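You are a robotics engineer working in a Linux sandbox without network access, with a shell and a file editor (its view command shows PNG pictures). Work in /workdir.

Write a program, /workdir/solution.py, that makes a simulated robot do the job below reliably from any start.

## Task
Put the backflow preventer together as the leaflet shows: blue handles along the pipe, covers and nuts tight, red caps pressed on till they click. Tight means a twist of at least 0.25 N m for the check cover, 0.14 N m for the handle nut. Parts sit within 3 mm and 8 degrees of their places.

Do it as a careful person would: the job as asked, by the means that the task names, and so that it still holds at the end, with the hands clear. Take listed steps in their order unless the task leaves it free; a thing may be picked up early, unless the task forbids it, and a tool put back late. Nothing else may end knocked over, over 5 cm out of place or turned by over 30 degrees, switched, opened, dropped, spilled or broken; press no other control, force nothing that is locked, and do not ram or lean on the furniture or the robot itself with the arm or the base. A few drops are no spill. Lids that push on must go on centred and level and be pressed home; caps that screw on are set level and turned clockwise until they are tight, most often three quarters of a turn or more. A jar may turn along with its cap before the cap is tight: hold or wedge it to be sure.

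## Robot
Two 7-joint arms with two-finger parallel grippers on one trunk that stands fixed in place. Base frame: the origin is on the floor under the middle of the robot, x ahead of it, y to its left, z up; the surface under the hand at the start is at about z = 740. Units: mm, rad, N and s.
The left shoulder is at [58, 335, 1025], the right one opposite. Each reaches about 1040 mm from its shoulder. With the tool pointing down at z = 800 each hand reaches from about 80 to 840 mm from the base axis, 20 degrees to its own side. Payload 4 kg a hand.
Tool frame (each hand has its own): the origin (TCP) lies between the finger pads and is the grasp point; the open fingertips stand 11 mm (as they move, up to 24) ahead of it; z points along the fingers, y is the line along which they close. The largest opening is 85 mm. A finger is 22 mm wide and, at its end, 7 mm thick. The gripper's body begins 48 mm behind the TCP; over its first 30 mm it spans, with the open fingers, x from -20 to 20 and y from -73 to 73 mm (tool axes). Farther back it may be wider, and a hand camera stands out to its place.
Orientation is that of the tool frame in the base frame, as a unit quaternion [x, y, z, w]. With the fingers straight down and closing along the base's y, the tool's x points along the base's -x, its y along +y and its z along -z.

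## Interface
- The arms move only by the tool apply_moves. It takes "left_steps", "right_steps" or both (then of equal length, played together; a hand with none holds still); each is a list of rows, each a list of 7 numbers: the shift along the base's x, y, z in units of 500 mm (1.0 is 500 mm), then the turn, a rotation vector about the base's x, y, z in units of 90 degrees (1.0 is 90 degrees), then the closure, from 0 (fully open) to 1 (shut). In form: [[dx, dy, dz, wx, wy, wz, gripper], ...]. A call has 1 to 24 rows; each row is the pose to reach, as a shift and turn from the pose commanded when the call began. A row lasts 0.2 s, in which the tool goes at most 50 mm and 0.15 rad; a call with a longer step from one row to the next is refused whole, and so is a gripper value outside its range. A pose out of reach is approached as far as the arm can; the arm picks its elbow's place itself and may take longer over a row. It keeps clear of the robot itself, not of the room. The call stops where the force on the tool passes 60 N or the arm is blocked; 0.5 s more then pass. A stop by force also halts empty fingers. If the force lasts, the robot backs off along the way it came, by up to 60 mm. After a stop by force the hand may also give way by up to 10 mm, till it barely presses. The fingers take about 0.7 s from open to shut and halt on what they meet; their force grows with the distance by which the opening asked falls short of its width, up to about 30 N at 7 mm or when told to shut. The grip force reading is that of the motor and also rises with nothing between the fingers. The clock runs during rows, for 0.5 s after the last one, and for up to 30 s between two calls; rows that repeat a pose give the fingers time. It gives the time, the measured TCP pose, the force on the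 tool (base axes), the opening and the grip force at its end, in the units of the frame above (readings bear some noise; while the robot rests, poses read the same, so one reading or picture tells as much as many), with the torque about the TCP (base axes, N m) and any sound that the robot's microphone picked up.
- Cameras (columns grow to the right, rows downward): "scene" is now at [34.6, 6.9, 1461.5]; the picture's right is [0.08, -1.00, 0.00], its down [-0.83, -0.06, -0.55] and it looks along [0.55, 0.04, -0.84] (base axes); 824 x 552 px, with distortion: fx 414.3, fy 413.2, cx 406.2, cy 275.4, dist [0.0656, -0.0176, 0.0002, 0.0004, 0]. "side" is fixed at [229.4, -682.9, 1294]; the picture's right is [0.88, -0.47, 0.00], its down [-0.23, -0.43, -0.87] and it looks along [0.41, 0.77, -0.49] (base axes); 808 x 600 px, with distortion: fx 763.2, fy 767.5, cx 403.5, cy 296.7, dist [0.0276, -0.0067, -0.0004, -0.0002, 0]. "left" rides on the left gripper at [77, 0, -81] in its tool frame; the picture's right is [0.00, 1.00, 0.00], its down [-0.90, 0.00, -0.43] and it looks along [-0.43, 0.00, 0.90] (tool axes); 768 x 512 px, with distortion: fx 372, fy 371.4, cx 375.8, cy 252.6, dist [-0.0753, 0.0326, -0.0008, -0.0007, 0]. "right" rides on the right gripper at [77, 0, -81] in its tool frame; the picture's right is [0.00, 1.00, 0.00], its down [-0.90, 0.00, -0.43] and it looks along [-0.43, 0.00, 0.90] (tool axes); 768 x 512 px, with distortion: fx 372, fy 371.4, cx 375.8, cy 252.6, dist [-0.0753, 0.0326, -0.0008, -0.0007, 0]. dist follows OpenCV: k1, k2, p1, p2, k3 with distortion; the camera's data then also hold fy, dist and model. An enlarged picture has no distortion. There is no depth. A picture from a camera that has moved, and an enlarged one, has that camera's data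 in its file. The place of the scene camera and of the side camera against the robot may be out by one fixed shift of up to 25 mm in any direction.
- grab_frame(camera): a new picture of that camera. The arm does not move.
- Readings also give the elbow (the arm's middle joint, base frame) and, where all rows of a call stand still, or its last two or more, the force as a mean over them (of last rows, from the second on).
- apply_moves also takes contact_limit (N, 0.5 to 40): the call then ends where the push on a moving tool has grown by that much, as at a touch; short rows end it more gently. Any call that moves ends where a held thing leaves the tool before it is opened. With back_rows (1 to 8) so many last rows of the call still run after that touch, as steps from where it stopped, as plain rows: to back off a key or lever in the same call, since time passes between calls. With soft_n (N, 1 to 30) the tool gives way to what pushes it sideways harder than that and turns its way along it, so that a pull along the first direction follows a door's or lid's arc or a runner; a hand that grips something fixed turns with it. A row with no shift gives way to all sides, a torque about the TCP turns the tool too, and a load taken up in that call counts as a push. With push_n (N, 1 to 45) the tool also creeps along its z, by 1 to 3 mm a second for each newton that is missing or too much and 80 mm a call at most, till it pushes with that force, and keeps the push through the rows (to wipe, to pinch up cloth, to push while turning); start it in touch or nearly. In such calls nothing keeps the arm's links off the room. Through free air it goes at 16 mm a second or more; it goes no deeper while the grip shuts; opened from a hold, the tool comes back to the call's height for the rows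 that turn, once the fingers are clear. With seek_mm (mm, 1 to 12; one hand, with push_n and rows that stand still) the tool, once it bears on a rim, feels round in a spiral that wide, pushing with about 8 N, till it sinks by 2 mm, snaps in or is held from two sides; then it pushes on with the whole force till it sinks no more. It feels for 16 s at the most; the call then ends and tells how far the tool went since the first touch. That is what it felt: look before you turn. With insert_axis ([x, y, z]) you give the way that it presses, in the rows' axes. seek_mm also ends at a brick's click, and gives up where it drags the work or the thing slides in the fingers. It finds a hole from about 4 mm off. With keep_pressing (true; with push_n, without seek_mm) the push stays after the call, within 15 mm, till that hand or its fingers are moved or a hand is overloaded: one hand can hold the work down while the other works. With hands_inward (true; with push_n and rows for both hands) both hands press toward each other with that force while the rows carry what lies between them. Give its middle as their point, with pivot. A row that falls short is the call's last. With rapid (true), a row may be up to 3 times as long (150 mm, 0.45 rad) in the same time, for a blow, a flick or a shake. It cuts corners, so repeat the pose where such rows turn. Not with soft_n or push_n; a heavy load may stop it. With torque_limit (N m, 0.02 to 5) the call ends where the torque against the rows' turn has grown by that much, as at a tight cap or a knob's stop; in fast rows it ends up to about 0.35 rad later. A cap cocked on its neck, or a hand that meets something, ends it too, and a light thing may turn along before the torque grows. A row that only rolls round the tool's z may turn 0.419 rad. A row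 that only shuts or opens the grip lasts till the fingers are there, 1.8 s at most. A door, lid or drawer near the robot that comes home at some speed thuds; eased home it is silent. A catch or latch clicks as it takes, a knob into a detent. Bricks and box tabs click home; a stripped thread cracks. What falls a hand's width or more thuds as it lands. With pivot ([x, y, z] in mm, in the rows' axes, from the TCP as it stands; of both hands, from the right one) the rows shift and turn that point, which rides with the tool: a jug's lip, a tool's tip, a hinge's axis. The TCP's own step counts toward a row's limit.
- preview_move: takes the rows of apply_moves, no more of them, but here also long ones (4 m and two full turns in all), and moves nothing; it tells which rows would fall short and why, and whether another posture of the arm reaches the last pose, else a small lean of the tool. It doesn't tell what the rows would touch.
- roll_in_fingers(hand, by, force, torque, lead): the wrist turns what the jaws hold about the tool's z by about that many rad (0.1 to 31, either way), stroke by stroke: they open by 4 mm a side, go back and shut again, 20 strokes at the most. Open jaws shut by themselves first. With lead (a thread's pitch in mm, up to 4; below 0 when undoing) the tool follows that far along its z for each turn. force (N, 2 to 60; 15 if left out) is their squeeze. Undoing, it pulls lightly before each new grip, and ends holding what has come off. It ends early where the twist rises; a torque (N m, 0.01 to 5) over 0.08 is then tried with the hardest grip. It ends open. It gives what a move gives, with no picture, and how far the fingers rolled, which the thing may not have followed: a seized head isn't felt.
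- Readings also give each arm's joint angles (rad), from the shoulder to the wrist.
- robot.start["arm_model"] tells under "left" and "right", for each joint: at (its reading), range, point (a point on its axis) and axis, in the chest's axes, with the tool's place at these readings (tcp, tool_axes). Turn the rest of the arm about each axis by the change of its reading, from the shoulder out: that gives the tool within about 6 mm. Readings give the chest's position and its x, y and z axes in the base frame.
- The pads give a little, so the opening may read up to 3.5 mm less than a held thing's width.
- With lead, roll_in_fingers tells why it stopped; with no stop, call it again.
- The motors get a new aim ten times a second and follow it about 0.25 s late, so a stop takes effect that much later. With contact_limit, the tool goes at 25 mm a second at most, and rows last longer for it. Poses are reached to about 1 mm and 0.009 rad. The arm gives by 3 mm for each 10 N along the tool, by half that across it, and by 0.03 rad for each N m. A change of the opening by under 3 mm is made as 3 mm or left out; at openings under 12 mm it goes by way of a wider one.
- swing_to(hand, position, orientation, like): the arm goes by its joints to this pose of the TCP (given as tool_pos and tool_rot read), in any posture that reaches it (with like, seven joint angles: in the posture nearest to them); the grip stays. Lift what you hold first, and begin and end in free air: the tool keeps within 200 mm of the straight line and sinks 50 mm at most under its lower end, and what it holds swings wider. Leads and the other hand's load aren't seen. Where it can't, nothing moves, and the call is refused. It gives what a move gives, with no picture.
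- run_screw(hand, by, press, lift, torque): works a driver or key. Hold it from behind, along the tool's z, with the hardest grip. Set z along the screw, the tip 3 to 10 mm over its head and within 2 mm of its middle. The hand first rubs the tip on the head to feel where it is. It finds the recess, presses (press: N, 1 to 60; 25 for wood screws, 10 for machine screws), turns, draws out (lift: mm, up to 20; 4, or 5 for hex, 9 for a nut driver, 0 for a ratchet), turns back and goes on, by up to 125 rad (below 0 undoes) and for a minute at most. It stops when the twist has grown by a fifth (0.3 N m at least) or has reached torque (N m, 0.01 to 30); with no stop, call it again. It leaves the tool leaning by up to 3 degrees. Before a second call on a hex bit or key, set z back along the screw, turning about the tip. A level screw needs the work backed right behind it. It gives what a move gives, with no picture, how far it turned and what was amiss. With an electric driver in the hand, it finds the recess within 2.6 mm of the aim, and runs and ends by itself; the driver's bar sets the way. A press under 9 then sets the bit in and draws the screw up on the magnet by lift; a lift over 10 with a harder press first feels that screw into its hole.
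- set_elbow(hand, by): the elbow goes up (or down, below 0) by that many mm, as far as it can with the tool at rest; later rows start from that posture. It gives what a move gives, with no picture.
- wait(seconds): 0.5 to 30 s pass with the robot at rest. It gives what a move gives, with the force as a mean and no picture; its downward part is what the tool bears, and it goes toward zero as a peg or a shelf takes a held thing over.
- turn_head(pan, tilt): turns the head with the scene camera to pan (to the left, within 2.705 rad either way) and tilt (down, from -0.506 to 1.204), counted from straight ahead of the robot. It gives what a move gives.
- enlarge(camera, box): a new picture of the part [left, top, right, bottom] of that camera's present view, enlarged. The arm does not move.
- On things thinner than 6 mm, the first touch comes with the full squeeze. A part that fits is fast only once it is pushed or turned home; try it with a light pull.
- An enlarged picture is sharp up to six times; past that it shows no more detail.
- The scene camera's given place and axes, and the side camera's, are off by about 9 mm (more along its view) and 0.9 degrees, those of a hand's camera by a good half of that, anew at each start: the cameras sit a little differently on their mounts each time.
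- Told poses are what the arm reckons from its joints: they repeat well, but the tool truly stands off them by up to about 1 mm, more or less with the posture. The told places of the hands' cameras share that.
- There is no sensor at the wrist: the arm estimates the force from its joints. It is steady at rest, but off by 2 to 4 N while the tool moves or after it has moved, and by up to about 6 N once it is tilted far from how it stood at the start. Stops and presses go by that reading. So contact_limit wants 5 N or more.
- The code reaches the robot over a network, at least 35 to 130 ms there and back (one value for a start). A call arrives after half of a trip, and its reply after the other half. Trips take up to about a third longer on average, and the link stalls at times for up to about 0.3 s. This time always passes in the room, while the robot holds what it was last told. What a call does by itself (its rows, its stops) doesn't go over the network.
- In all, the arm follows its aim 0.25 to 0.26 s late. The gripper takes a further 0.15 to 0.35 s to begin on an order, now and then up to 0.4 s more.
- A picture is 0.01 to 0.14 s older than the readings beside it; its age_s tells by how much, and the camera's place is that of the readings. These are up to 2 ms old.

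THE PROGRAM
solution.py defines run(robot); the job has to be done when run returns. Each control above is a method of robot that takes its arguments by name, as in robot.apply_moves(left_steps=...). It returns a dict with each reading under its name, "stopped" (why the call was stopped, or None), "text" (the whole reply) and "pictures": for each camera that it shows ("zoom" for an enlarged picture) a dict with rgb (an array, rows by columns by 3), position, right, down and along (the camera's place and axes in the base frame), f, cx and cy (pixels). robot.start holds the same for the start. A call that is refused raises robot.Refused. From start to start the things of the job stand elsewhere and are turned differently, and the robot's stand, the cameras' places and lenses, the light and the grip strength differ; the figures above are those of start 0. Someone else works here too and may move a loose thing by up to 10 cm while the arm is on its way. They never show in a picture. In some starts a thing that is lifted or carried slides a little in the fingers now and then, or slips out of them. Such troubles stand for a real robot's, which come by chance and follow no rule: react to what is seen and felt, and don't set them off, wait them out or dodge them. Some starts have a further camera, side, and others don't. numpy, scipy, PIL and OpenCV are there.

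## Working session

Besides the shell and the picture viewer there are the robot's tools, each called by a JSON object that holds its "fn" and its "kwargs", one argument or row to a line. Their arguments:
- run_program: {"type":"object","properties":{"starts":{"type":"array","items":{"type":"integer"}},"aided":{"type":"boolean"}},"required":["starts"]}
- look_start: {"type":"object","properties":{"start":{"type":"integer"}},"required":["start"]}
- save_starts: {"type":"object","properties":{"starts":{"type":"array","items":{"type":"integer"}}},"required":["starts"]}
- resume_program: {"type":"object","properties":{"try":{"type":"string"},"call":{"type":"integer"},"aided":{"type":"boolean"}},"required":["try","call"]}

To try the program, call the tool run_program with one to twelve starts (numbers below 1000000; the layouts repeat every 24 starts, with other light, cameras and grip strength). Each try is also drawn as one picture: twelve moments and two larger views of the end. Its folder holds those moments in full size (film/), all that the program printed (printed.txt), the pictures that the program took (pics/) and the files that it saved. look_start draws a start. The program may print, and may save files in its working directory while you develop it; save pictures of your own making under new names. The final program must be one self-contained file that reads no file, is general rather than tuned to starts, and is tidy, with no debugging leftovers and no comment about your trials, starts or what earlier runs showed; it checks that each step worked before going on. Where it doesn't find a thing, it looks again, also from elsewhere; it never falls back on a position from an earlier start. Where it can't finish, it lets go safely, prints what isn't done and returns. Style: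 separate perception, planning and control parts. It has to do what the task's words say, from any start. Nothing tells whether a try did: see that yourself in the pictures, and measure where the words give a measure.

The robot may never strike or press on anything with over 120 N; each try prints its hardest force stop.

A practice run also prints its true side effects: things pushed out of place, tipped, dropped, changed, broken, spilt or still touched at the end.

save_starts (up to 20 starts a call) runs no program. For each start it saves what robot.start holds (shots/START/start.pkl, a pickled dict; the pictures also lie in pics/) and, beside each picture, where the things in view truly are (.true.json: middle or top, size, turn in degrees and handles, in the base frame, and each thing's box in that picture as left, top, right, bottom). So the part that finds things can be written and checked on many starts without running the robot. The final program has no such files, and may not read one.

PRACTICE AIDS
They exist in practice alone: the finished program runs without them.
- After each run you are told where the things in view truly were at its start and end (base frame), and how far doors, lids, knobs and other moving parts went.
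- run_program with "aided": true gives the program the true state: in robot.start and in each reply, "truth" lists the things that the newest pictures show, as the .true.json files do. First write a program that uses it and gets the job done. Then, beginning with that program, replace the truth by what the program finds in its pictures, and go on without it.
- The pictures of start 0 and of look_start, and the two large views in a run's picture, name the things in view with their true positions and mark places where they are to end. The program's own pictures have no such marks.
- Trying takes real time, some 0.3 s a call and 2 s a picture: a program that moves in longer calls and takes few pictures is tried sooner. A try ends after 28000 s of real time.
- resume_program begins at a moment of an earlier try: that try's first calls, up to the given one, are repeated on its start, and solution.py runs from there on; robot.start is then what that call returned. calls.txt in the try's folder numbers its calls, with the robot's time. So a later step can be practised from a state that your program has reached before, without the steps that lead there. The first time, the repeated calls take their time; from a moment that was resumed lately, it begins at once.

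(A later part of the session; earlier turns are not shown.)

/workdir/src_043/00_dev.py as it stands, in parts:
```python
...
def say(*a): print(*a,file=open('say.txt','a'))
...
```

```bash
cd /workdir && awk '/===== spring left \(42, 0\) \[503/{c++} c>=1' runs/043_start196/say.txt | head -150 | cut -c1-220
```

```text
===== spring left (42, 0) [503. 317. 747.] 752.2 real 1144
  .422 768.9  right_s=7 [399.9, -450.1, 999.5] F[-0.9, 1.2, 0.8] T0.18 o0.0/22.1 e1437 q[-0.3, 0.1, 1.1, 0.3]
  .423 771.3  left_st=9 [489.7, 317.4, 844.1] F[0.5, -2.2, 0.0] T0.09 o39.9/0.0 e1367 q[-0.6, 0.5, 0.8, -0.5]
  .425 776.6  left_st=23 [496.4, 311.8, 845.1] F[0.8, -1.8, 0.0] T0.18 o39.9/0.0 e1333 q[-1.0, 1.1, 1.0, 1.3]
inspect spring [499.08 316.68 748.43] moved [-3.64 -0.72  1.7 ] foot 740.6 tilt 90.5 match 0.70 out 0.36
  .427 783.1  left_st=23 [497.2, 319.9, 845.0] F[1.5, -1.7, -0.2] T-0.03 o39.9/0.1 e1381 q[-0.6, 0.4, 0.6, -0.7]
  .428 787.1  left_st=17 [498.5, 324.4, 844.8] F[0.2, -1.0, 1.6] T-0.13 o39.9/0.0 e1388 q[-0.2, -0.2, 0.6, -1.8]
inspect spring [499.26 316.69 748.1 ] moved [-3.46 -0.7   1.38] foot 740.2 tilt 90.6 match 0.68 out 0.35
plan (-70, 28, 2) w 15.5 cost 9.1 lean 21 -> (42, 0) cost 34.0 drop 3.3 lean 70
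  .430 791.3  left_st=11 [496.7, 291.1, 786.2] F[0.1, -1.3, 0.1] T0.03 o26.1/0.1 e1339 q[0.1, 0.4, 0.7, -2.1]
last look match 0.91 all 0.71 [ 0.06 -0.06  0.01]
  .432 793.4  left_st=3 [497.7, 291.2, 786.6] F[0.3, -1.3, 0.4] T-0.02 o26.1/0.1 e1339 q[0.1, 0.4, 0.7, -2.1]
  .433 795.5  contact=6.0 left_st=8 [497.4, 297.5, 768.7] F[0.4, -1.5, -0.1] T0.13 o26.1/0.1 e1328 q[0.1, 0.4, 0.7, -2.2]
  .434 797.1  left_st=2 [497.4, 297.4, 768.8] F[0.5, -1.9, -0.4] T0.2 o15.6/17.6 e1328 q[0.1, 0.4, 0.7, -2.2]
  .435 799.7  contact=15 left_st=10 [497.3, 297.1, 793.5] F[0.9, -1.4, -0.4] T0.04 o15.6/18.4 e1344 q[0.1, 0.4, 0.7, -2.1]
load spring shift [-0.32  0.32  1.85] turn [ 0.  -2.4 -0. ] match 0.53 shift [-1.77  0.18  6.33] turn [ 0.2 -2.5 -0.5] match 0.61
  .437 803.1  left_st=10 [573.6, 219.5, 889.0] F[1.6, -1.4, 0.8] T-0.1 o15.6/17.7 e1339 q[-0.7, -0.4, 0.5, -1.4]
  .438 804.5  left_st=4 [607.8, 185.6, 913.0] F[2.3, -2.9, 1.1] T-0.12 o15.6/17.8 e1206 q[-1.1, -0.5, 0.4, -1.2]
  .439 806.6 set_e hand=left by=81.43 [607.0, 185.1, 912.5] F[2.2, -2.3, 1.8] T-0.14 o15.6/17.7 e1282 q[-0.7, -1.1, 0.7, -0.7]
  .440 808.2  left_st=5 [611.5, 180.5, 895.3] F[2.8, -1.7, 0.9] T-0.25 o15.6/18.3 e1251 q[-0.7, -1.1, 0.7, -0.6]
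body [-2.4   0.25  0.6 ] [-0.11  0.48  0.38] z 740.73 seen 0.53 match 0.64
  .442 809.5  left_st=3 [608.4, 180.8, 891.9] F[2.6, -1.9, 1.3] T-0.14 o15.6/17.7 e1249 q[-0.7, -1.1, 0.7, -0.6]
load spring shift [-1.76  0.15 -1.57] turn [-0.1 -1.1  0.3] match 0.70 shift [-7.27 -0.18 -0.13] turn [ 0.1 -3.2 -0.3] match 0.76
body [-0.19 -0.4  -0.11] [-0.14  0.64  0.12] z 740.63 seen 0.56 match 0.60
correct [ 1.17 -1.27 -1.71] [0.51 1.44 0.2 ]
  .445 811.5  left_st=3 [609.4, 179.6, 890.3] F[2.0, -1.2, 0.0] T-0.16 o15.6/17.5 e1252 q[-0.7, -1.1, 0.7, -0.6]
load spring shift [-1.85  0.1  -1.41] turn [-0.1 -1.2  0.2] match 0.71 shift [-6.85 -0.07 -0.72] turn [-0.  -3.3  0. ] match 0.76
body [-0.13  0.06  0.04] [-0.11  0.65 -0.02] z 740.67 seen 0.57 match 0.59
correct [ 0.02  0.09 -0.05] [-0.13  0.28 -0.15]
  .448 813.5  left_st=3 [609.7, 180.0, 890.4] F[2.0, -1.4, 0.5] T-0.22 o15.6/18.2 e1254 q[-0.7, -1.1, 0.7, -0.7]
  .449 815.1  contact=6.0 left_st=21 [609.7, 180.1, 886.5] F[1.7, -2.0, 1.7] T-0.05 o15.6/17.7 e1248 q[-0.7, -1.1, 0.7, -0.6] stopped in row 5 (left hand): TOUCH
lowered short 34.47 [0.45 0.34]
  .450 816.3  left_st=3 [609.2, 180.1, 890.4] F[1.6, -1.8, 1.0] T-0.16 o15.6/17.5 e1253 q[-0.7, -1.1, 0.7, -0.7]
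load spring shift [-1.78  0.36 -1.55] turn [-0.2 -1.3  0.5] match 0.70 shift [-7.2  -0.14 -0.19] turn [ 0.1 -3.6 -0.2] match 0.75
body [0.38 0.53 0.27] [-0.13  0.66  0.02] z 740.93 seen 0.59 match 0.60
correct [ 0.39  0.63 -3.55] [2.79 0.34 0.38]
  .453 818.4  left_st=3 [609.8, 180.4, 887.6] F[0.8, -2.0, 2.6] T0.01 o15.6/18.1 e1263 q[-0.6, -1.1, 0.7, -0.7]
load spring shift [-0.28 -0.28 -0.27] turn [ 0.2  0.  -0.4] match 0.73
body [-0.06 -0.26 -0.02] [-0.1   0.63 -0.06] z 740.91 seen 0.65 match 0.59
correct [-0.22  0.06 -0.76] [ 0.   -0.75  0.15]
  .456 820.3  left_st=3 [609.4, 180.1, 887.4] F[0.3, -0.9, 5.6] T0.02 o15.6/17.5 e1262 q[-0.7, -1.1, 0.7, -0.7]
  .457 821.5  left_st=3 [609.6, 179.9, 887.4] F[-0.3, -0.9, 7.9] T-0.06 o15.6/18.1 e1263 q[-0.7, -1.1, 0.6, -0.6]
  .458 823.2  contact=6.0 left_st=21 [609.6, 181.1, 880.9] F[1.2, -0.8, 2.7] T0.14 o14.7/14.7 e1256 q[-0.7, -1.1, 0.6, -0.6] stopped in row 6 (left hand): TOUCH
lowered short 32.26 [ 0.86 -0.52]
  .459 824.3  left_st=3 [608.6, 181.0, 886.8] F[2.1, -1.4, 1.0] T-0.19 o14.7/14.9 e1264 q[-0.6, -1.1, 0.7, -0.7]
load spring shift [-3.49 -0.1  -0.83] turn [ 0.2  0.7 -0.4] match 0.70 shift [-4.22 -0.19 -0.03] turn [ 0.3  1.2 -0.6] match 0.73
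body [ 0.01 -0.09 -0.07] [-0.14  0.59  0.12] z 740.85 seen 0.65 match 0.59
correct [-1.14  4.17 -4.05] [-1.14 -0.94 -0.17]
  .462 826.5  left_st=3 [608.3, 185.4, 883.4] F[2.1, -2.2, 1.0] T-0.18 o14.7/14.8 e1253 q[-0.7, -1.1, 0.7, -0.6]
load spring shift [-0.14  0.04  0.13] turn [-0.1  0.1  0.1] match 0.73
body [ 0.06 -0.05 -0.15] [-0.13  0.6   0.04] z 740.70 seen 0.67 match 0.58
correct [-0.78 -0.06 -0.93] [-0.1   0.3  -0.15]
  .465 828.4  left_st=3 [607.5, 184.9, 882.0] F[2.4, -2.1, 1.0] T-0.14 o14.7/14.7 e1253 q[-0.7, -1.1, 0.7, -0.6]
  .466 829.7  contact=6.0 left_st=20 [607.4, 185.4, 880.1] F[2.2, -1.9, 2.0] T0.05 o14.7/15.7 e1251 q[-0.7, -1.1, 0.7, -0.6] stopped in row 4 (left hand): TOUCH
lowered short 35.78 [-0.51  1.33]
  .467 830.9  left_st=3 [607.8, 184.4, 882.2] F[2.1, -1.8, 0.6] T0.03 o14.7/15.2 e1253 q[-0.7, -1.1, 0.7, -0.6]
load spring shift [ 0.01 -0.03 -0.08] turn [ 0.1  0.  -0.3] match 0.73
body [0.03 0.33 0.22] [-0.14  0.68 -0.  ] z 740.91 seen 0.67 match 0.58
correct [ 1.18 -2.66  0.56] [ 0.21 -0.68 -0.17]
  .470 832.8  left_st=3 [608.6, 181.3, 883.1] F[2.7, -1.8, 1.0] T-0.18 o14.7/14.7 e1253 q[-0.7, -1.1, 0.6, -0.6]
load spring shift [ 0.03  0.   -0.11] turn [ 0.1  0.  -0.2] match 0.73
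body [-0.28 -0.06 -0.03] [-0.1   0.67 -0.21] z 740.88 seen 0.66 match 0.58
correct [ 0.24  0.24 -0.35] [ 0.04 -0.06 -0.2 ]
  .473 834.7  left_st=3 [609.3, 181.4, 882.0] F[3.0, -2.2, 1.1] T-0.12 o14.7/14.8 e1252 q[-0.7, -1.1, 0.7, -0.6]
  .474 836.2  contact=6.0 left_st=20 [609.2, 181.2, 880.3] F[3.3, -1.4, 2.2] T-0.33 o14.7/14.9 e1250 q[-0.7, -1.1, 0.7, -0.6] stopped in row 5 (left hand): TOUCH
lowered short 35.80 [ 1.2 -2.9]
  .475 837.4  left_st=3 [607.8, 184.8, 882.3] F[2.4, -1.4, 1.1] T-0.2 o14.7/14.7 e1254 q[-0.6, -1.1, 0.7, -0.6]
load spring shift [-0.16  0.02  0.1 ] turn [ 0.1  0.2 -0.2] match 0.73
body [ 0.21  0.22 -0.1 ] [-0.17  0.63  0.02] z 740.79 seen 0.68 match 0.59
correct [-0.83  2.14  0.16] [ 0.01 -0.42  0.1 ]
  .478 839.4  left_st=3 [607.2, 186.8, 882.2] F[1.6, -1.7, 1.1] T-0.11 o14.7/14.4 e1253 q[-0.7, -1.1, 0.7, -0.6]
load spring shift [-0.21 -0.03  0.23] turn [ 0.2 -0.2 -0.4] match 0.73
body [ 0.05  0.08 -0.13] [-0.15  0.64  0.09] z 740.66 seen 0.68 match 0.57
correct [-0.3   0.19  0.34] [ 0.26 -0.1  -0.3 ]
  .481 841.2  left_st=3 [607.3, 186.8, 882.3] F[1.8, -1.7, 1.0] T-0.17 o14.7/15.1 e1253 q[-0.7, -1.1, 0.7, -0.6]
  .482 842.7  contact=6.0 left_st=21 [607.0, 186.8, 879.9] F[1.6, -1.8, 1.2] T-0.2 o14.7/15.0 e1250 q[-0.7, -1.1, 0.7, -0.6] stopped in row 5 (left hand): TOUCH
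lowered short 35.74 [-0.77  2.06]
SETBACK spring Setback the spring does not go in
  .483 844.5  left_st=6 [606.4, 186.9, 910.0] F[2.2, -2.0, 1.0] T-0.35 o14.7/14.4 e1279 q[-0.6, -1.1, 0.7, -0.7]
  .484 848.2  left_st=15 [515.3, 88.7, 890.1] F[1.1, -2.9, 1.1] T-0.01 o14.7/15.1 e1331 q[-0.8, -0.6, 0.3, 0.3]
  .485 852.8  left_st=20 [420.5, -12.0, 791.1] F[1.1, -1.8, 1.1] T0.05 o14.7/14.4 e1316 q[-0.6, 0.2, 0.3, 0.9]
  .486 855.2  contact=6.0 left_st=9 [420.9, -11.8, 776.0] F[-0.2, -1.9, 1.2] T0.11 o14.7/14.5 e1306 q[-0.6, 0.2, 0.3, 0.9]
  .487 856.5  left_st=2 [421.0, -11.9, 776.1] F[-0.2, -1.9, 1.2] T0.11 o23.1/0.1 e1306 q[-0.6, 0.2, 0.3, 0.9]
  .488 858.3  left_st=6 [421.1, 0.9, 803.1] F[1.5, -1.2, 0.3] T-0.23 o23.1/0.1 e1324 q[-0.7, 0.2, 0.3, 1.0]
  .489 861.6  left_st=12 [613.0, 169.1, 930.4] F[1.3, -1.7, -0.3] T0.01 o23.1/0.0 e1334 q[-0.3, 0.2, 1.3, 0.6]
  .491 866.9  left_st=23 [620.1, 166.3, 930.9] F[1.4, -1.2, 0.7] T-0.17 o23.1/0.1 e1335 q[0.2, -0.4, 1.3, -1.4]
inspect spring [630.11 159.16 826.59] moved [10.97  1.37 -6.06] foot 816.3 tilt 99.5 match 0.32 out 0.18
  .493 874.9  left_st=23 [614.6, 158.8, 931.1] F[-0.1, -1.2, 0.6] T0.01 o23.1/0.2 e1354 q[-0.4, 0.3, 1.1, 0.8]
  .494 878.5  left_st=15 [611.1, 154.4, 930.7] F[1.0, -1.1, -0.7] T-0.05 o23.1/0.0 e1347 q[-0.6, 0.6, 1.1, 2.0]
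inspect spring [628.02 164.23 831.09] moved [ 8.88  6.44 -1.57] foot 813.5 tilt 40.5 match 0.27 out 0.15
  at place spring [-1.2   0.35  0.88] tilt 0.6 yaw -5 match 0.12 no
  at place spring [ 5.32 15.25  5.39] tilt 40.5 yaw -0 match 0.27 no
  .496 884.8  left_st=9 [625.4, 168.9, 926.7] F[0.6, -1.9, -0.1] T0.03 o23.1/0.1 e1316 q[-0.5, 0.4, 1.3, 1.6]
  .498 890.1  left_st=23 [627.9, 160.7, 926.7] F[-0.3, -2.5, 0.6] T0.06 o23.1/0.1 e1277 q[-0.0, -0.1, 1.6, -0.6]
body [ 2.21 -0.75 -0.03] [-0.16 -0.17  0.28] z 740.62 seen 0.71 match 0.68
  at place seat [0.01 0.06 0.86] tilt 0.3 yaw -1 match 0.81 HOME
  at place poppet [ 0.16 -0.47  0.75] tilt 0.1 yaw -1 match 0.64 HOME
===== spring left (42, 0) [420. -23. 747.] 890.1 real 1384
  .501 893.4  left_st=11 [408.4, -19.2, 844.7] F[1.1, -1.5, -0.1] T-0.08 o40.5/0.1 e1356 q[-0.2, 0.1, 0.9, -0.5]
  .503 898.7  left_st=23 [411.8, -26.3, 845.0] F[0.8, -0.5, 1.0] T0.01 o40.5/0.0 e1339 q[-0.6, 0.8, 1.0, 1.3]
inspect spring [421.9  -28.03 750.18] moved [ 1.73 -4.69  3.17] foot 742.4 tilt 90.4 match 0.72 out 0.26
  .505 905.1  left_st=23 [415.9, -19.3, 845.3] F[1.5, -0.6, -0.7] T0.1 o40.5/0.1 e1375 q[-0.1, 0.1, 0.6, -0.8]
  .506 909.1  left_st=17 [418.6, -14.4, 844.9] F[2.3, -0.9, 0.0] T0.03 o40.5/0.1 e1375 q[0.3, -0.5, 0.7, -2.0]
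inspect spring [423.28 -27.54 748.19] moved [ 3.11 -4.2   1.17] foot 740.2 tilt 88.7 match 0.67 out 0.29
plan (60, 28, 2) w 15.5 cost 10.5 lean 29 -> (42, 0) cost 28.9 drop 2.8 lean 60
  .508 916.0  left_st=23 [422.2, -50.3, 812.1] F[1.2, -1.1, -1.0] T0.17 o25.2/0.0 e1269 q[-0.2, 0.4, 1.3, -0.2]
  .509 918.6  left_st=10 [422.8, -58.6, 783.8] F[0.2, -0.3, 0.1] T0.13 o25.2/0.0 e1208 q[-0.3, 0.5, 1.5, 0.4]
last look match 0.89 all 0.68 [-0.78 -0.24 -0.14]
  .511 920.7  left_st=3 [421.8, -59.3, 785.3] F[0.8, 0.0, -0.2] T0.14 o25.2/0.1 e1206 q[-0.3, 0.5, 1.5, 0.4]
  .512 922.8  contact=6.0 left_st=8 [423.0, -50.1, 767.6] F[0.0, -0.1, -0.7] T0.06 o25.2/0.1 e1203 q[-0.3, 0.5, 1.5, 0.4]
  .513 924.4  left_st=2 [423.0, -50.1, 767.5] F[0.0, -0.2, -0.6] T0.05 o15.6/17.7 e1203 q[-0.3, 0.5, 1.5, 0.4]
  .514 927.0  contact=15 left_st=10 [422.4, -50.0, 792.5] F[0.9, -1.1, -0.4] T0.02 o15.6/17.8 e1216 q[-0.3, 0.5, 1.5, 0.4]
load spring shift [ 0.18  0.51 -0.07] turn [-0.5 -0.  -0.8] match 0.41 shift [-5.37  0.41  4.81] turn [ 0.  13.1  0. ] match 0.67
  .516 931.5  left_st=15 [570.1, 108.6, 910.9] F[0.5, -1.0, -1.3] T0.31 o15.6/17.6 e1364 q[0.3, 0.7, 0.7, -1.2]
  .517 933.6  left_st=8 [612.5, 154.2, 909.2] F[1.2, -0.3, -0.4] T0.37 o15.6/18.1 e1348 q[0.7, 0.9, 0.3, -1.8]
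body [-0.04 -2.27  0.2 ] [-0.08 -0.04 -0.46] z 740.82 seen 0.40 match 0.51
  .519 935.1  left_st=3 [611.9, 151.5, 905.9] F[1.5, -0.6, -0.3] T0.36 o15.6/17.7 e1344 q[0.7, 0.9, 0.3, -1.8]
load spring shift [-0.41  0.11  0.26] turn [-0.2  1.4 -0.2] match 0.65 shift [ 8.48 -0.33  9.25] turn [0.3 7.1 0.3] match 0.78
body [-0.18 -0.09 -0.01] [-0.31 -0.08 -0.06] z 740.81 seen 0.40 match 0.53
correct [-5.76 -2.34  0.82] [-3.21  5.79 -0.45]
  .522 937.2  left_st=3 [606.5, 148.9, 906.5] F[2.0, 0.0, -0.1] T0.14 o15.6/18.1 e1367 q[0.5, 0.8, 0.4, -1.6]
load spring shift [ 0.26 -0.3  -0.26] turn [ 0.3 -0.2  0.2] match 0.60
body [ 0.31 -0.17 -0.  ] [-0.34 -0.17  0.04] z 740.81 seen 0.44 match 0.52
correct [-0.25  0.03 -0.03] [-0.29  0.16  0.49]
  .525 939.1  left_st=3 [606.5, 149.0, 906.3] F[2.3, 0.2, 0.1] T0.12 o15.6/17.7 e1369 q[0.5, 0.8, 0.4, -1.6]
  .526 943.8  contact=6.0 left_st=21 [606.7, 149.4, 874.6] F[2.0, -0.1, 0.3] T0.35 o15.6/17.8 e1348 q[0.6, 0.8, 0.3, -1.7] stopped in row 20 (left hand): TOUCH
lowered short 6.83 [0.63 0.27]
  .527 945.4  left_st=5 [605.9, 148.4, 906.3] F[0.7, -1.3, -1.0] T0.09 o15.6/18.2 e1369 q[0.5, 0.7, 0.4, -1.6]
load spring shift [ 1.76 -0.9   0.37] turn [1.  2.2 0.9] match 0.68
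body [-0.29  0.13  0.05] [-0.34 -0.13  0.03] z 740.87 seen 0.44 match 0.51
correct [1.81 1.39 0.45] [-1.94  1.36 -0.21]
  .530 947.3  left_st=3 [608.3, 149.7, 907.3] F[0.6, -1.3, 0.7] T0.12 o15.6/18.2 e1373 q[0.4, 0.7, 0.4, -1.5]
load spring shift [ 1.46 -0.73  0.24] turn [0.8 1.3 0.7] match 0.66 shift [ 3.19 -0.89 -1.48] turn [1.1 1.9 1. ] match 0.70
body [0.14 0.14 0.38] [-0.41 -0.09 -0.11] z 741.25 seen 0.44 match 0.53
correct [-1.16 -1.08 -0.35] [ 0.81 -0.62  0.13]
  .533 949.2  left_st=3 [606.5, 148.7, 906.7] F[1.0, 0.1, 0.1] T0.11 o15.6/18.2 e1372 q[0.5, 0.7, 0.4, -1.6]
  .534 953.8  contact=6.0 left_st=21 [607.7, 149.6, 874.6] F[2.3, -0.5, 0.7] T0.28 o15.6/18.2 e1352 q[0.5, 0.7, 0.3, -1.6] stopped in row 20 (left hand): TOUCH
lowered short 6.42 [1.91 0.05]
  .535 955.4  left_st=5 [604.7, 148.8, 906.9] F[1.8, -0.8, -0.3] T0.17 o15.6/17.6 e1373 q[0.5, 0.7, 0.4, -1.6]
  .536 956.5  left_st=3 [606.2, 148.8, 907.2] F[2.0, -0.7, -0.1] T0.16 o15.6/17.1 e1372 q[0.5, 0.7, 0.4, -1.6]
load spring shift [ 2.81 -0.24 -0.09] turn [0.3 1.5 0.3] match 0.68
body [-0.2  -0.15 -0.32] [-0.41 -0.07  0.06] z 740.93 seen 0.44 match 0.53
correct [-2.35  0.09 -5.35] [ 1.17 -0.05 -0.06]
  .539 958.6  left_st=3 [604.6, 149.1, 902.5] F[1.8, -0.8, -0.2] T0.18 o15.6/17.8 e1368 q[0.5, 0.7, 0.4, -1.6]
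load spring shift [-0.11  0.03 -0.17] turn [-0.1  0.3 -0.1] match 0.67
body [ 0.12  0.29 -0.01] [-0.41 -0.12 -0.04] z 740.91 seen 0.44 match 0.50
correct [-0.3  -0.42  0.26] [-0.1   0.42 -0.09]
  .542 960.5  left_st=3 [603.8, 149.1, 902.3] F[1.9, -1.3, -0.6] T0.19 o15.6/17.8 e1369 q[0.5, 0.7, 0.4, -1.6]
  .543 964.7  contact=6.0 left_st=21 [604.4, 148.7, 874.5] F[1.7, -1.6, 0.2] T0.28 o15.3/16.5 e1353 q[0.5, 0.7, 0.3, -1.6] stopped in row 18 (left hand): TOUCH
lowered short 10.35 [-1.36 -0.23]
```

```bash
cd /workdir && cat show.py | head -60; rm -f tmp/a.png; python3 show.py 043_start196 436 443 446 451 460 515 520 523 528 537 2>&1 | tail
```

```text
"""show RUN n1 n2 ... : logged pictures (by call number) with their fits"""
from dv import *
def picture(l,size=(480,320),raw=False):
    v=logview(l); items=[]
    for f in l.get('fits',[]):
        if 'kind' in f and not raw: items.append((BODY if f['kind']=='body' else KINDS[f['kind']].shape,f['pose']))
    im=cv2.resize(draw(v,items[-2:],1,7),size,interpolation=cv2.INTER_AREA)
    cv2.putText(im,'%d %s'%(l['n'],l['tag']),(4,16),0,.5,(255,255,255),2); cv2.putText(im,'%d %s'%(l['n'],l['tag']),(4,16),0,.5,(0,0,0),1); return im
if __name__=='__main__':
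    L=load(sys.argv[1]); ims=[]
    for a in sys.argv[2:]:
        raw=a.endswith('r'); a=a.rstrip('r')
        lo,hi=(a.split('-')*2)[:2] if '-' in a else (a,a)
        ims+=[picture(l,raw=raw) for l in L if int(lo)<=l['n']<=int(hi)]
    ims+=[ims[0]*0]*(-len(ims)%3)
    cv2.imwrite('tmp/a.png',np.vstack([np.hstack(ims[k:k+3]) for k in range(0,len(ims),3)]))
```

View /workdir/tmp/a.png

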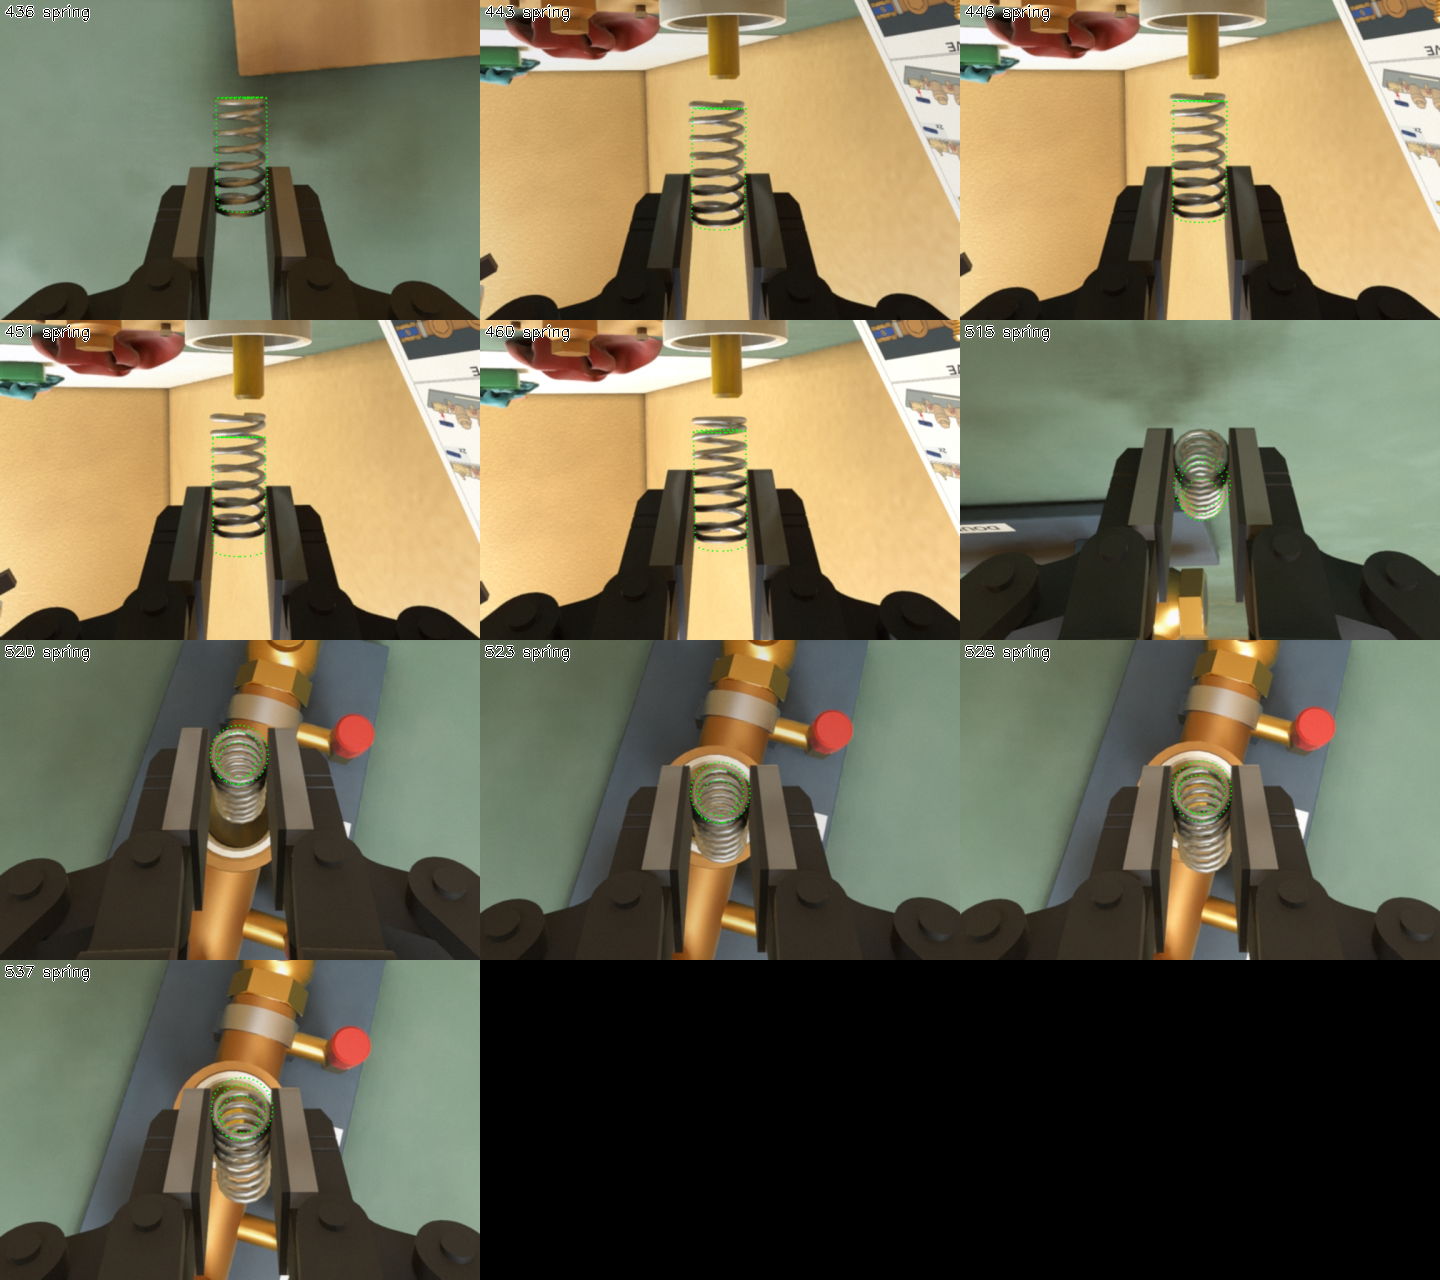

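```bash
cd /workdir && for d in runs/0{31,38,39,42,43}_*; do awk -v d=$(basename $d) '/^=====/{k=$2; hdr=$0} /^plan/{if(k=="spring") p=$0} /^load spring/{n=gsub(/shift/,"shift"); if(n>1) print d, substr(p,1,22), $0}' $d/say.txt; done | sed 's/  */ /g' | cut -c1-190 | head -70
```

```text
031_start76 plan (-70, 28, 2) w 15 load spring shift [-0.01 0.86 1.92] turn [-0.2 -1.2 0.7] match 0.63 shift [-1.68 0.52 4.75] turn [ 0. -0.6 -0.1] match 0.71
031_start76 plan (-70, 28, 2) w 15 load spring shift [-1.2 -0.61 -1.4 ] turn [ 0.2 -1.5 -0.6] match 0.69 shift [-6.87 -0.36 0.04] turn [ 0.1 -3.3 -0.2] match 0.74
031_start76 plan (-70, 28, 2) w 15 load spring shift [-1.17 -0.29 -0.8 ] turn [ 0.1 -0.7 -0.1] match 0.65 shift [-6.92 -0.29 0.34] turn [-0. -4.2 0. ] match 0.75
031_start83 plan (-70, 28, 2) w 15 load spring shift [-0.57 0.63 1.42] turn [-0.1 -1. 0.4] match 0.52 shift [-2.6 0.54 5.82] turn [ 0. -0.8 -0.1] match 0.66
031_start83 plan (-70, 28, 2) w 15 load spring shift [-1.85 0.01 -0.93] turn [-0.1 -1.3 0.3] match 0.70 shift [-5.88 -0.12 -1.71] turn [-0.1 -3.7 0.3] match 0.79
031_start83 plan (-70, 28, 2) w 15 load spring shift [-0.69 -0.05 -0.15] turn [ 0.1 2.6 -0.3] match 0.47 shift [-11.16 -0.05 10.18] turn [ 0. -22.6 0.5] match 0.86
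031_start86 plan (70, 28, 2) w 15. load spring shift [-0.34 -0.42 -0.21] turn [ 0.4 -0.5 1.2] match 0.34 shift [-3.61 -0.77 -0.76] turn [0.4 6.6 1.1] match 0.46
031_start86 plan (70, 28, 2) w 15. load spring shift [ 0.97 0.33 -1.05] turn [-0.1 -0.7 -0.3] match 0.34 shift [2.86 0.42 1.26] turn [-0.1 -7.2 -0.5] match 0.58
038_start122 plan (-60, 28, 2) w 15 load spring shift [0.72 0.77 0.75] turn [-0.5 0.8 0.8] match 0.31 shift [-1.65 0.18 6.5 ] turn [-0.4 1.3 0.6] match 0.42
038_start122 plan (-60, 28, 2) w 15 load spring shift [ 2.35 0.02 -0.91] turn [ 0. 2.5 -0.1] match 0.54 shift [-4.77 0.26 -2.14] turn [-0.1 4.4 0.1] match 0.68
038_start122 plan (0, 28, 7) w 15.5 load spring shift [ 1.01 -0.01 -0.1 ] turn [-0.4 1.4 -0. ] match 0.33 shift [-1.23 0.25 3.91] turn [0. 3.4 0. ] match 0.37
038_start126 plan (0, 28, 7) w 15.5 load spring shift [-2.14 0.04 -2.2 ] turn [ 0. -0.4 -0. ] match 0.35 shift [-3.59 -0.38 -4.32] turn [-0.1 6.5 0. ] match 0.47
038_start126 plan (0, 28, 7) w 15.5 load spring shift [ 1.44 -0.01 1.81] turn [-0.2 1.3 0. ] match 0.43 shift [ 3.84 -0.16 2.02] turn [-0. 3.2 -0. ] match 0.46
038_start137 plan (0, 28, 7) w 15.5 load spring shift [-0.58 -0.05 -0.02] turn [ 0.3 0.4 -0. ] match 0.37 shift [-3.3 -0.07 -2.47] turn [-0.3 -0.1 0. ] match 0.43
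038_start137 plan (-70, 28, 2) w 15 load spring shift [-2.06 0.63 1.43] turn [-0.2 -2.2 0.6] match 0.69 shift [-8.71 -0.35 3.35] turn [ 0.3 -5.4 -0.8] match 0.75
038_start137 plan (-70, 28, 2) w 15 load spring shift [-0.94 0.21 0.53] turn [-0.1 0.5 0.3] match 0.69 shift [-2.22 -0.06 2.49] turn [ 0. 0.3 -0. ] match 0.72
038_start141 plan (-50, 28, 3.5) w load spring shift [ 0.89 -0.16 -0.26] turn [-0.3 1.2 0.4] match 0.65 shift [-1.54 -0.54 -2.15] turn [ 0.4 -4.6 -0.5] match 0.70
038_start141 plan (-50, 28, 3.5) w load spring shift [-1.51 -0.26 0.4 ] turn [ 0.1 -1.9 -0.2] match 0.62 shift [-13.88 0.39 5.4 ] turn [-0.4 -5.8 0.4] match 0.75
038_start141 plan (-50, 28, 3.5) w load spring shift [-0.89 -0.58 0.46] turn [ 0.9 -3.4 -0.7] match 0.57 shift [-0.76 -0.51 -0.25] turn [ 0.7 -5.8 -0.5] match 0.61
038_start141 plan (-50, 28, 3.5) w load spring shift [-0.08 0.14 -0.26] turn [-0.2 2. 0.2] match 0.40 shift [6.72 0.01 7.44] turn [-0.3 10.2 0.2] match 0.63
038_start141 plan (-50, 28, 3.5) w load spring shift [ 0.4 0.39 -1.17] turn [-0.4 0.8 0.5] match 0.51 shift [ 3. -0.03 -4.72] turn [ 0.2 -1.6 -0.2] match 0.62
038_start141 plan (-50, 28, 3.5) w load spring shift [-0.06 -0.61 -0.7 ] turn [ 0.5 -0.5 -0.5] match 0.47 shift [-12.48 -0.55 0.09] turn [ 0.8 -10.9 -0.8] match 0.60
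038_start141 plan (-50, 28, 3.5) w load spring shift [ 0.36 -0.13 -0.47] turn [ 0.5 1.2 -0.3] match 0.48 shift [-2.92 0.07 -5.56] turn [ 0.1 -1.6 -0.1] match 0.53
042_start171 plan (0, 28, 7) w 15.5 load spring shift [-0.1 0.05 0.5 ] turn [-0.2 -0. 0. ] match 0.39 shift [-4.17 0.2 4.09] turn [-0.3 -0.9 -0. ] match 0.43
042_start178 plan (10, 28, 7) w 15. load spring shift [ 0.61 0.14 -2.22] turn [0.1 1.5 0. ] match 0.34 shift [-8.2 0.12 -2.46] turn [-0. 4. -0.] match 0.43
042_start178 plan (10, 28, 7) w 15. load spring shift [ 0.17 -0.06 0.16] turn [ 0.4 -1.6 0. ] match 0.36 shift [8.61 0.05 4.76] turn [0.1 1.7 0. ] match 0.46
042_start178 plan (10, 28, 7) w 15. load spring shift [-0.71 -0.01 -0.14] turn [ 0. -2.7 -0. ] match 0.40 shift [-1.5 0.14 -0.61] turn [ 0.1 -5. 0. ] match 0.43
042_start181 plan (0, 28, 7) w 15.5 load spring shift [-1.76 -0.44 -0.06] turn [ 0.3 -1.8 -0. ] match 0.39 shift [-2.98 -0.43 1.56] turn [ 0.1 -2. -0. ] match 0.42
042_start191 plan (0, 28, 7) w 15.5 load spring shift [-0.23 0.19 0.04] turn [-0.2 -0.3 0. ] match 0.48 shift [2.39 0.16 1.86] turn [-0. -1.5 -0. ] match 0.54
042_start191 plan (0, 28, 7) w 15.5 load spring shift [-0.03 -0.06 -0.02] turn [ 0.3 -0.1 -0. ] match 0.46 shift [1.48 0.43 1.02] turn [-0.3 -4.5 -0. ] match 0.55
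043_start196 plan (-70, 28, 2) w 15 load spring shift [-0.32 0.32 1.85] turn [ 0. -2.4 -0. ] match 0.53 shift [-1.77 0.18 6.33] turn [ 0.2 -2.5 -0.5] match 0.61
043_start196 plan (-70, 28, 2) w 15 load spring shift [-1.76 0.15 -1.57] turn [-0.1 -1.1 0.3] match 0.70 shift [-7.27 -0.18 -0.13] turn [ 0.1 -3.2 -0.3] match 0.76
043_start196 plan (-70, 28, 2) w 15 load spring shift [-1.85 0.1 -1.41] turn [-0.1 -1.2 0.2] match 0.71 shift [-6.85 -0.07 -0.72] turn [-0. -3.3 0. ] match 0.76
043_start196 plan (-70, 28, 2) w 15 load spring shift [-1.78 0.36 -1.55] turn [-0.2 -1.3 0.5] match 0.70 shift [-7.2 -0.14 -0.19] turn [ 0.1 -3.6 -0.2] match 0.75
043_start196 plan (-70, 28, 2) w 15 load spring shift [-3.49 -0.1 -0.83] turn [ 0.2 0.7 -0.4] match 0.70 shift [-4.22 -0.19 -0.03] turn [ 0.3 1.2 -0.6] match 0.73
043_start196 plan (60, 28, 2) w 15. load spring shift [ 0.18 0.51 -0.07] turn [-0.5 -0. -0.8] match 0.41 shift [-5.37 0.41 4.81] turn [ 0. 13.1 0. ] match 0.67
043_start196 plan (60, 28, 2) w 15. load spring shift [-0.41 0.11 0.26] turn [-0.2 1.4 -0.2] match 0.65 shift [ 8.48 -0.33 9.25] turn [0.3 7.1 0.3] match 0.78
043_start196 plan (60, 28, 2) w 15. load spring shift [ 1.46 -0.73 0.24] turn [0.8 1.3 0.7] match 0.66 shift [ 3.19 -0.89 -1.48] turn [1.1 1.9 1. ] match 0.70
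043_start196 plan (60, 28, 2) w 15. load spring shift [0.46 0.12 2.4 ] turn [-0.2 0.6 -0.2] match 0.58 shift [-2.95 -0.06 7.15] turn [0.1 1.1 0.1] match 0.64
043_start198 plan (0, 28, 7) w 15.5 load spring shift [-1.33 0.71 0.54] turn [-0.7 -0.8 -0. ] match 0.37 shift [-3.58 0.05 2.77] turn [-0.3 -1.7 -0. ] match 0.40
043_start199 plan (0, 28, 7) w 15.5 load spring shift [ 1.08 0.39 -0.43] turn [-0.1 2.4 0. ] match 0.37 shift [0.28 0.39 1.08] turn [0.1 3.4 0. ] match 0.41
043_start204 plan (0, 28, 7) w 15.5 load spring shift [-1.99 -0.33 0.11] turn [ 0.3 -0.7 -0. ] match 0.42 shift [-4.06 -0.15 2.98] turn [ 0.1 -0.7 -0. ] match 0.48
```

```bash
cd /workdir && cat > t_slides.py <<'EOF'
import re,glob,numpy as np
for d in sorted(glob.glob('runs/0[234]*')):
    try: L=open(d+'/say.txt').read().split('\n')
    except: continue
    for l in L:
        if l.startswith('load') and 'spring' not in l and 'gasket' not in l:
            m=re.findall(r'shift \[([^\]]*)\] turn \[([^\]]*)\] match ([\d.]+)',l)
            if not m: continue
            s,t,q=m[-1]; s=np.array(s.split(),float); t=np.array(t.split(),float)
            if np.linalg.norm(s)>2.5 and float(q)>0.55: print(d[5:],l.split()[1],s,t,[x[2] for x in m])
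EOF
python3 t_slides.py | head -70
```

```text
023_start26 cover [ 0.13 -0.24  6.05] [0.52 0.53 0.04] ['0.79']
024_start31 handle [-1.51  0.08  2.58] [-0.1 -0.2  0.1] ['0.63']
026_start55 handle [-1.6   0.29  2.23] [-0.2 -0.6  0.6] ['0.64']
026_start62 poppet [ 2.56 -0.51 -0.43] [0.1 0.8 0.7] ['0.62', '0.66']
026_start62 cover [-2.99  0.53 -0.66] [-1.1 -4.7  0.2] ['0.75']
026_start62 cover [-3.01  0.55 -0.63] [-1.1 -4.6  0.2] ['0.76']
026_start62 cover [-3.21  0.09 -0.41] [-0.3 -5.1  0.3] ['0.74']
026_start62 cover [-3.23  0.12 -0.42] [-0.4 -5.1  0.2] ['0.72']
026_start62 cover [-4.3   0.15 -0.54] [-0.4 -7.3  0.2] ['0.76']
026_start64 cover [-0.15  0.16  5.72] [-0.1 -0.4 -0.9] ['0.78']
026_start66 cover [ 0.26 -0.02  5.16] [-0.3 -0.2  0. ] ['0.72']
031_start73 seat [1.1  0.07 4.79] [ 0.   1.9 -0.1] ['0.44', '0.85']
031_start76 handle [-1.28  0.07  2.3 ] [-0.   1.4  0.1] ['0.56']
031_start86 cover [-0.01  0.02  6.18] [-0.   0.2  0.3] ['0.61', '0.81']
038_start126 seat [ 2.   -0.75 -2.6 ] [-0.2  2.9 -0.2] ['0.60']
039_start147 cover [-5.5   0.05 -0.49] [ -0.1 -10.2   0. ] ['0.36', '0.83']
039_start147 cover [-3.39 -0.18  0.41] [ 0.3 -6.5 -0.2] ['0.82']
039_start147 cover [-3.4  -0.14  0.37] [ 0.1 -6.6 -0.1] ['0.80']
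039_start147 cover [-3.63  0.3   0.37] [-0.7 -6.8 -0.1] ['0.79']
039_start149 poppet [ 1.67 -0.1   3.83] [ 0.   4.5 -0.1] ['0.48', '0.56']
043_start193 cover [0.33 0.09 5.18] [ 0.  -0.1  0.3] ['0.76']
043_start193 nut [-0.27  0.07  3.49] [ 0.  -0.5  0.2] ['0.81', '0.89']
043_start200 handle [ 1.36  0.15 -2.14] [ 0.2  2.3 -0.1] ['0.57', '0.69']
```

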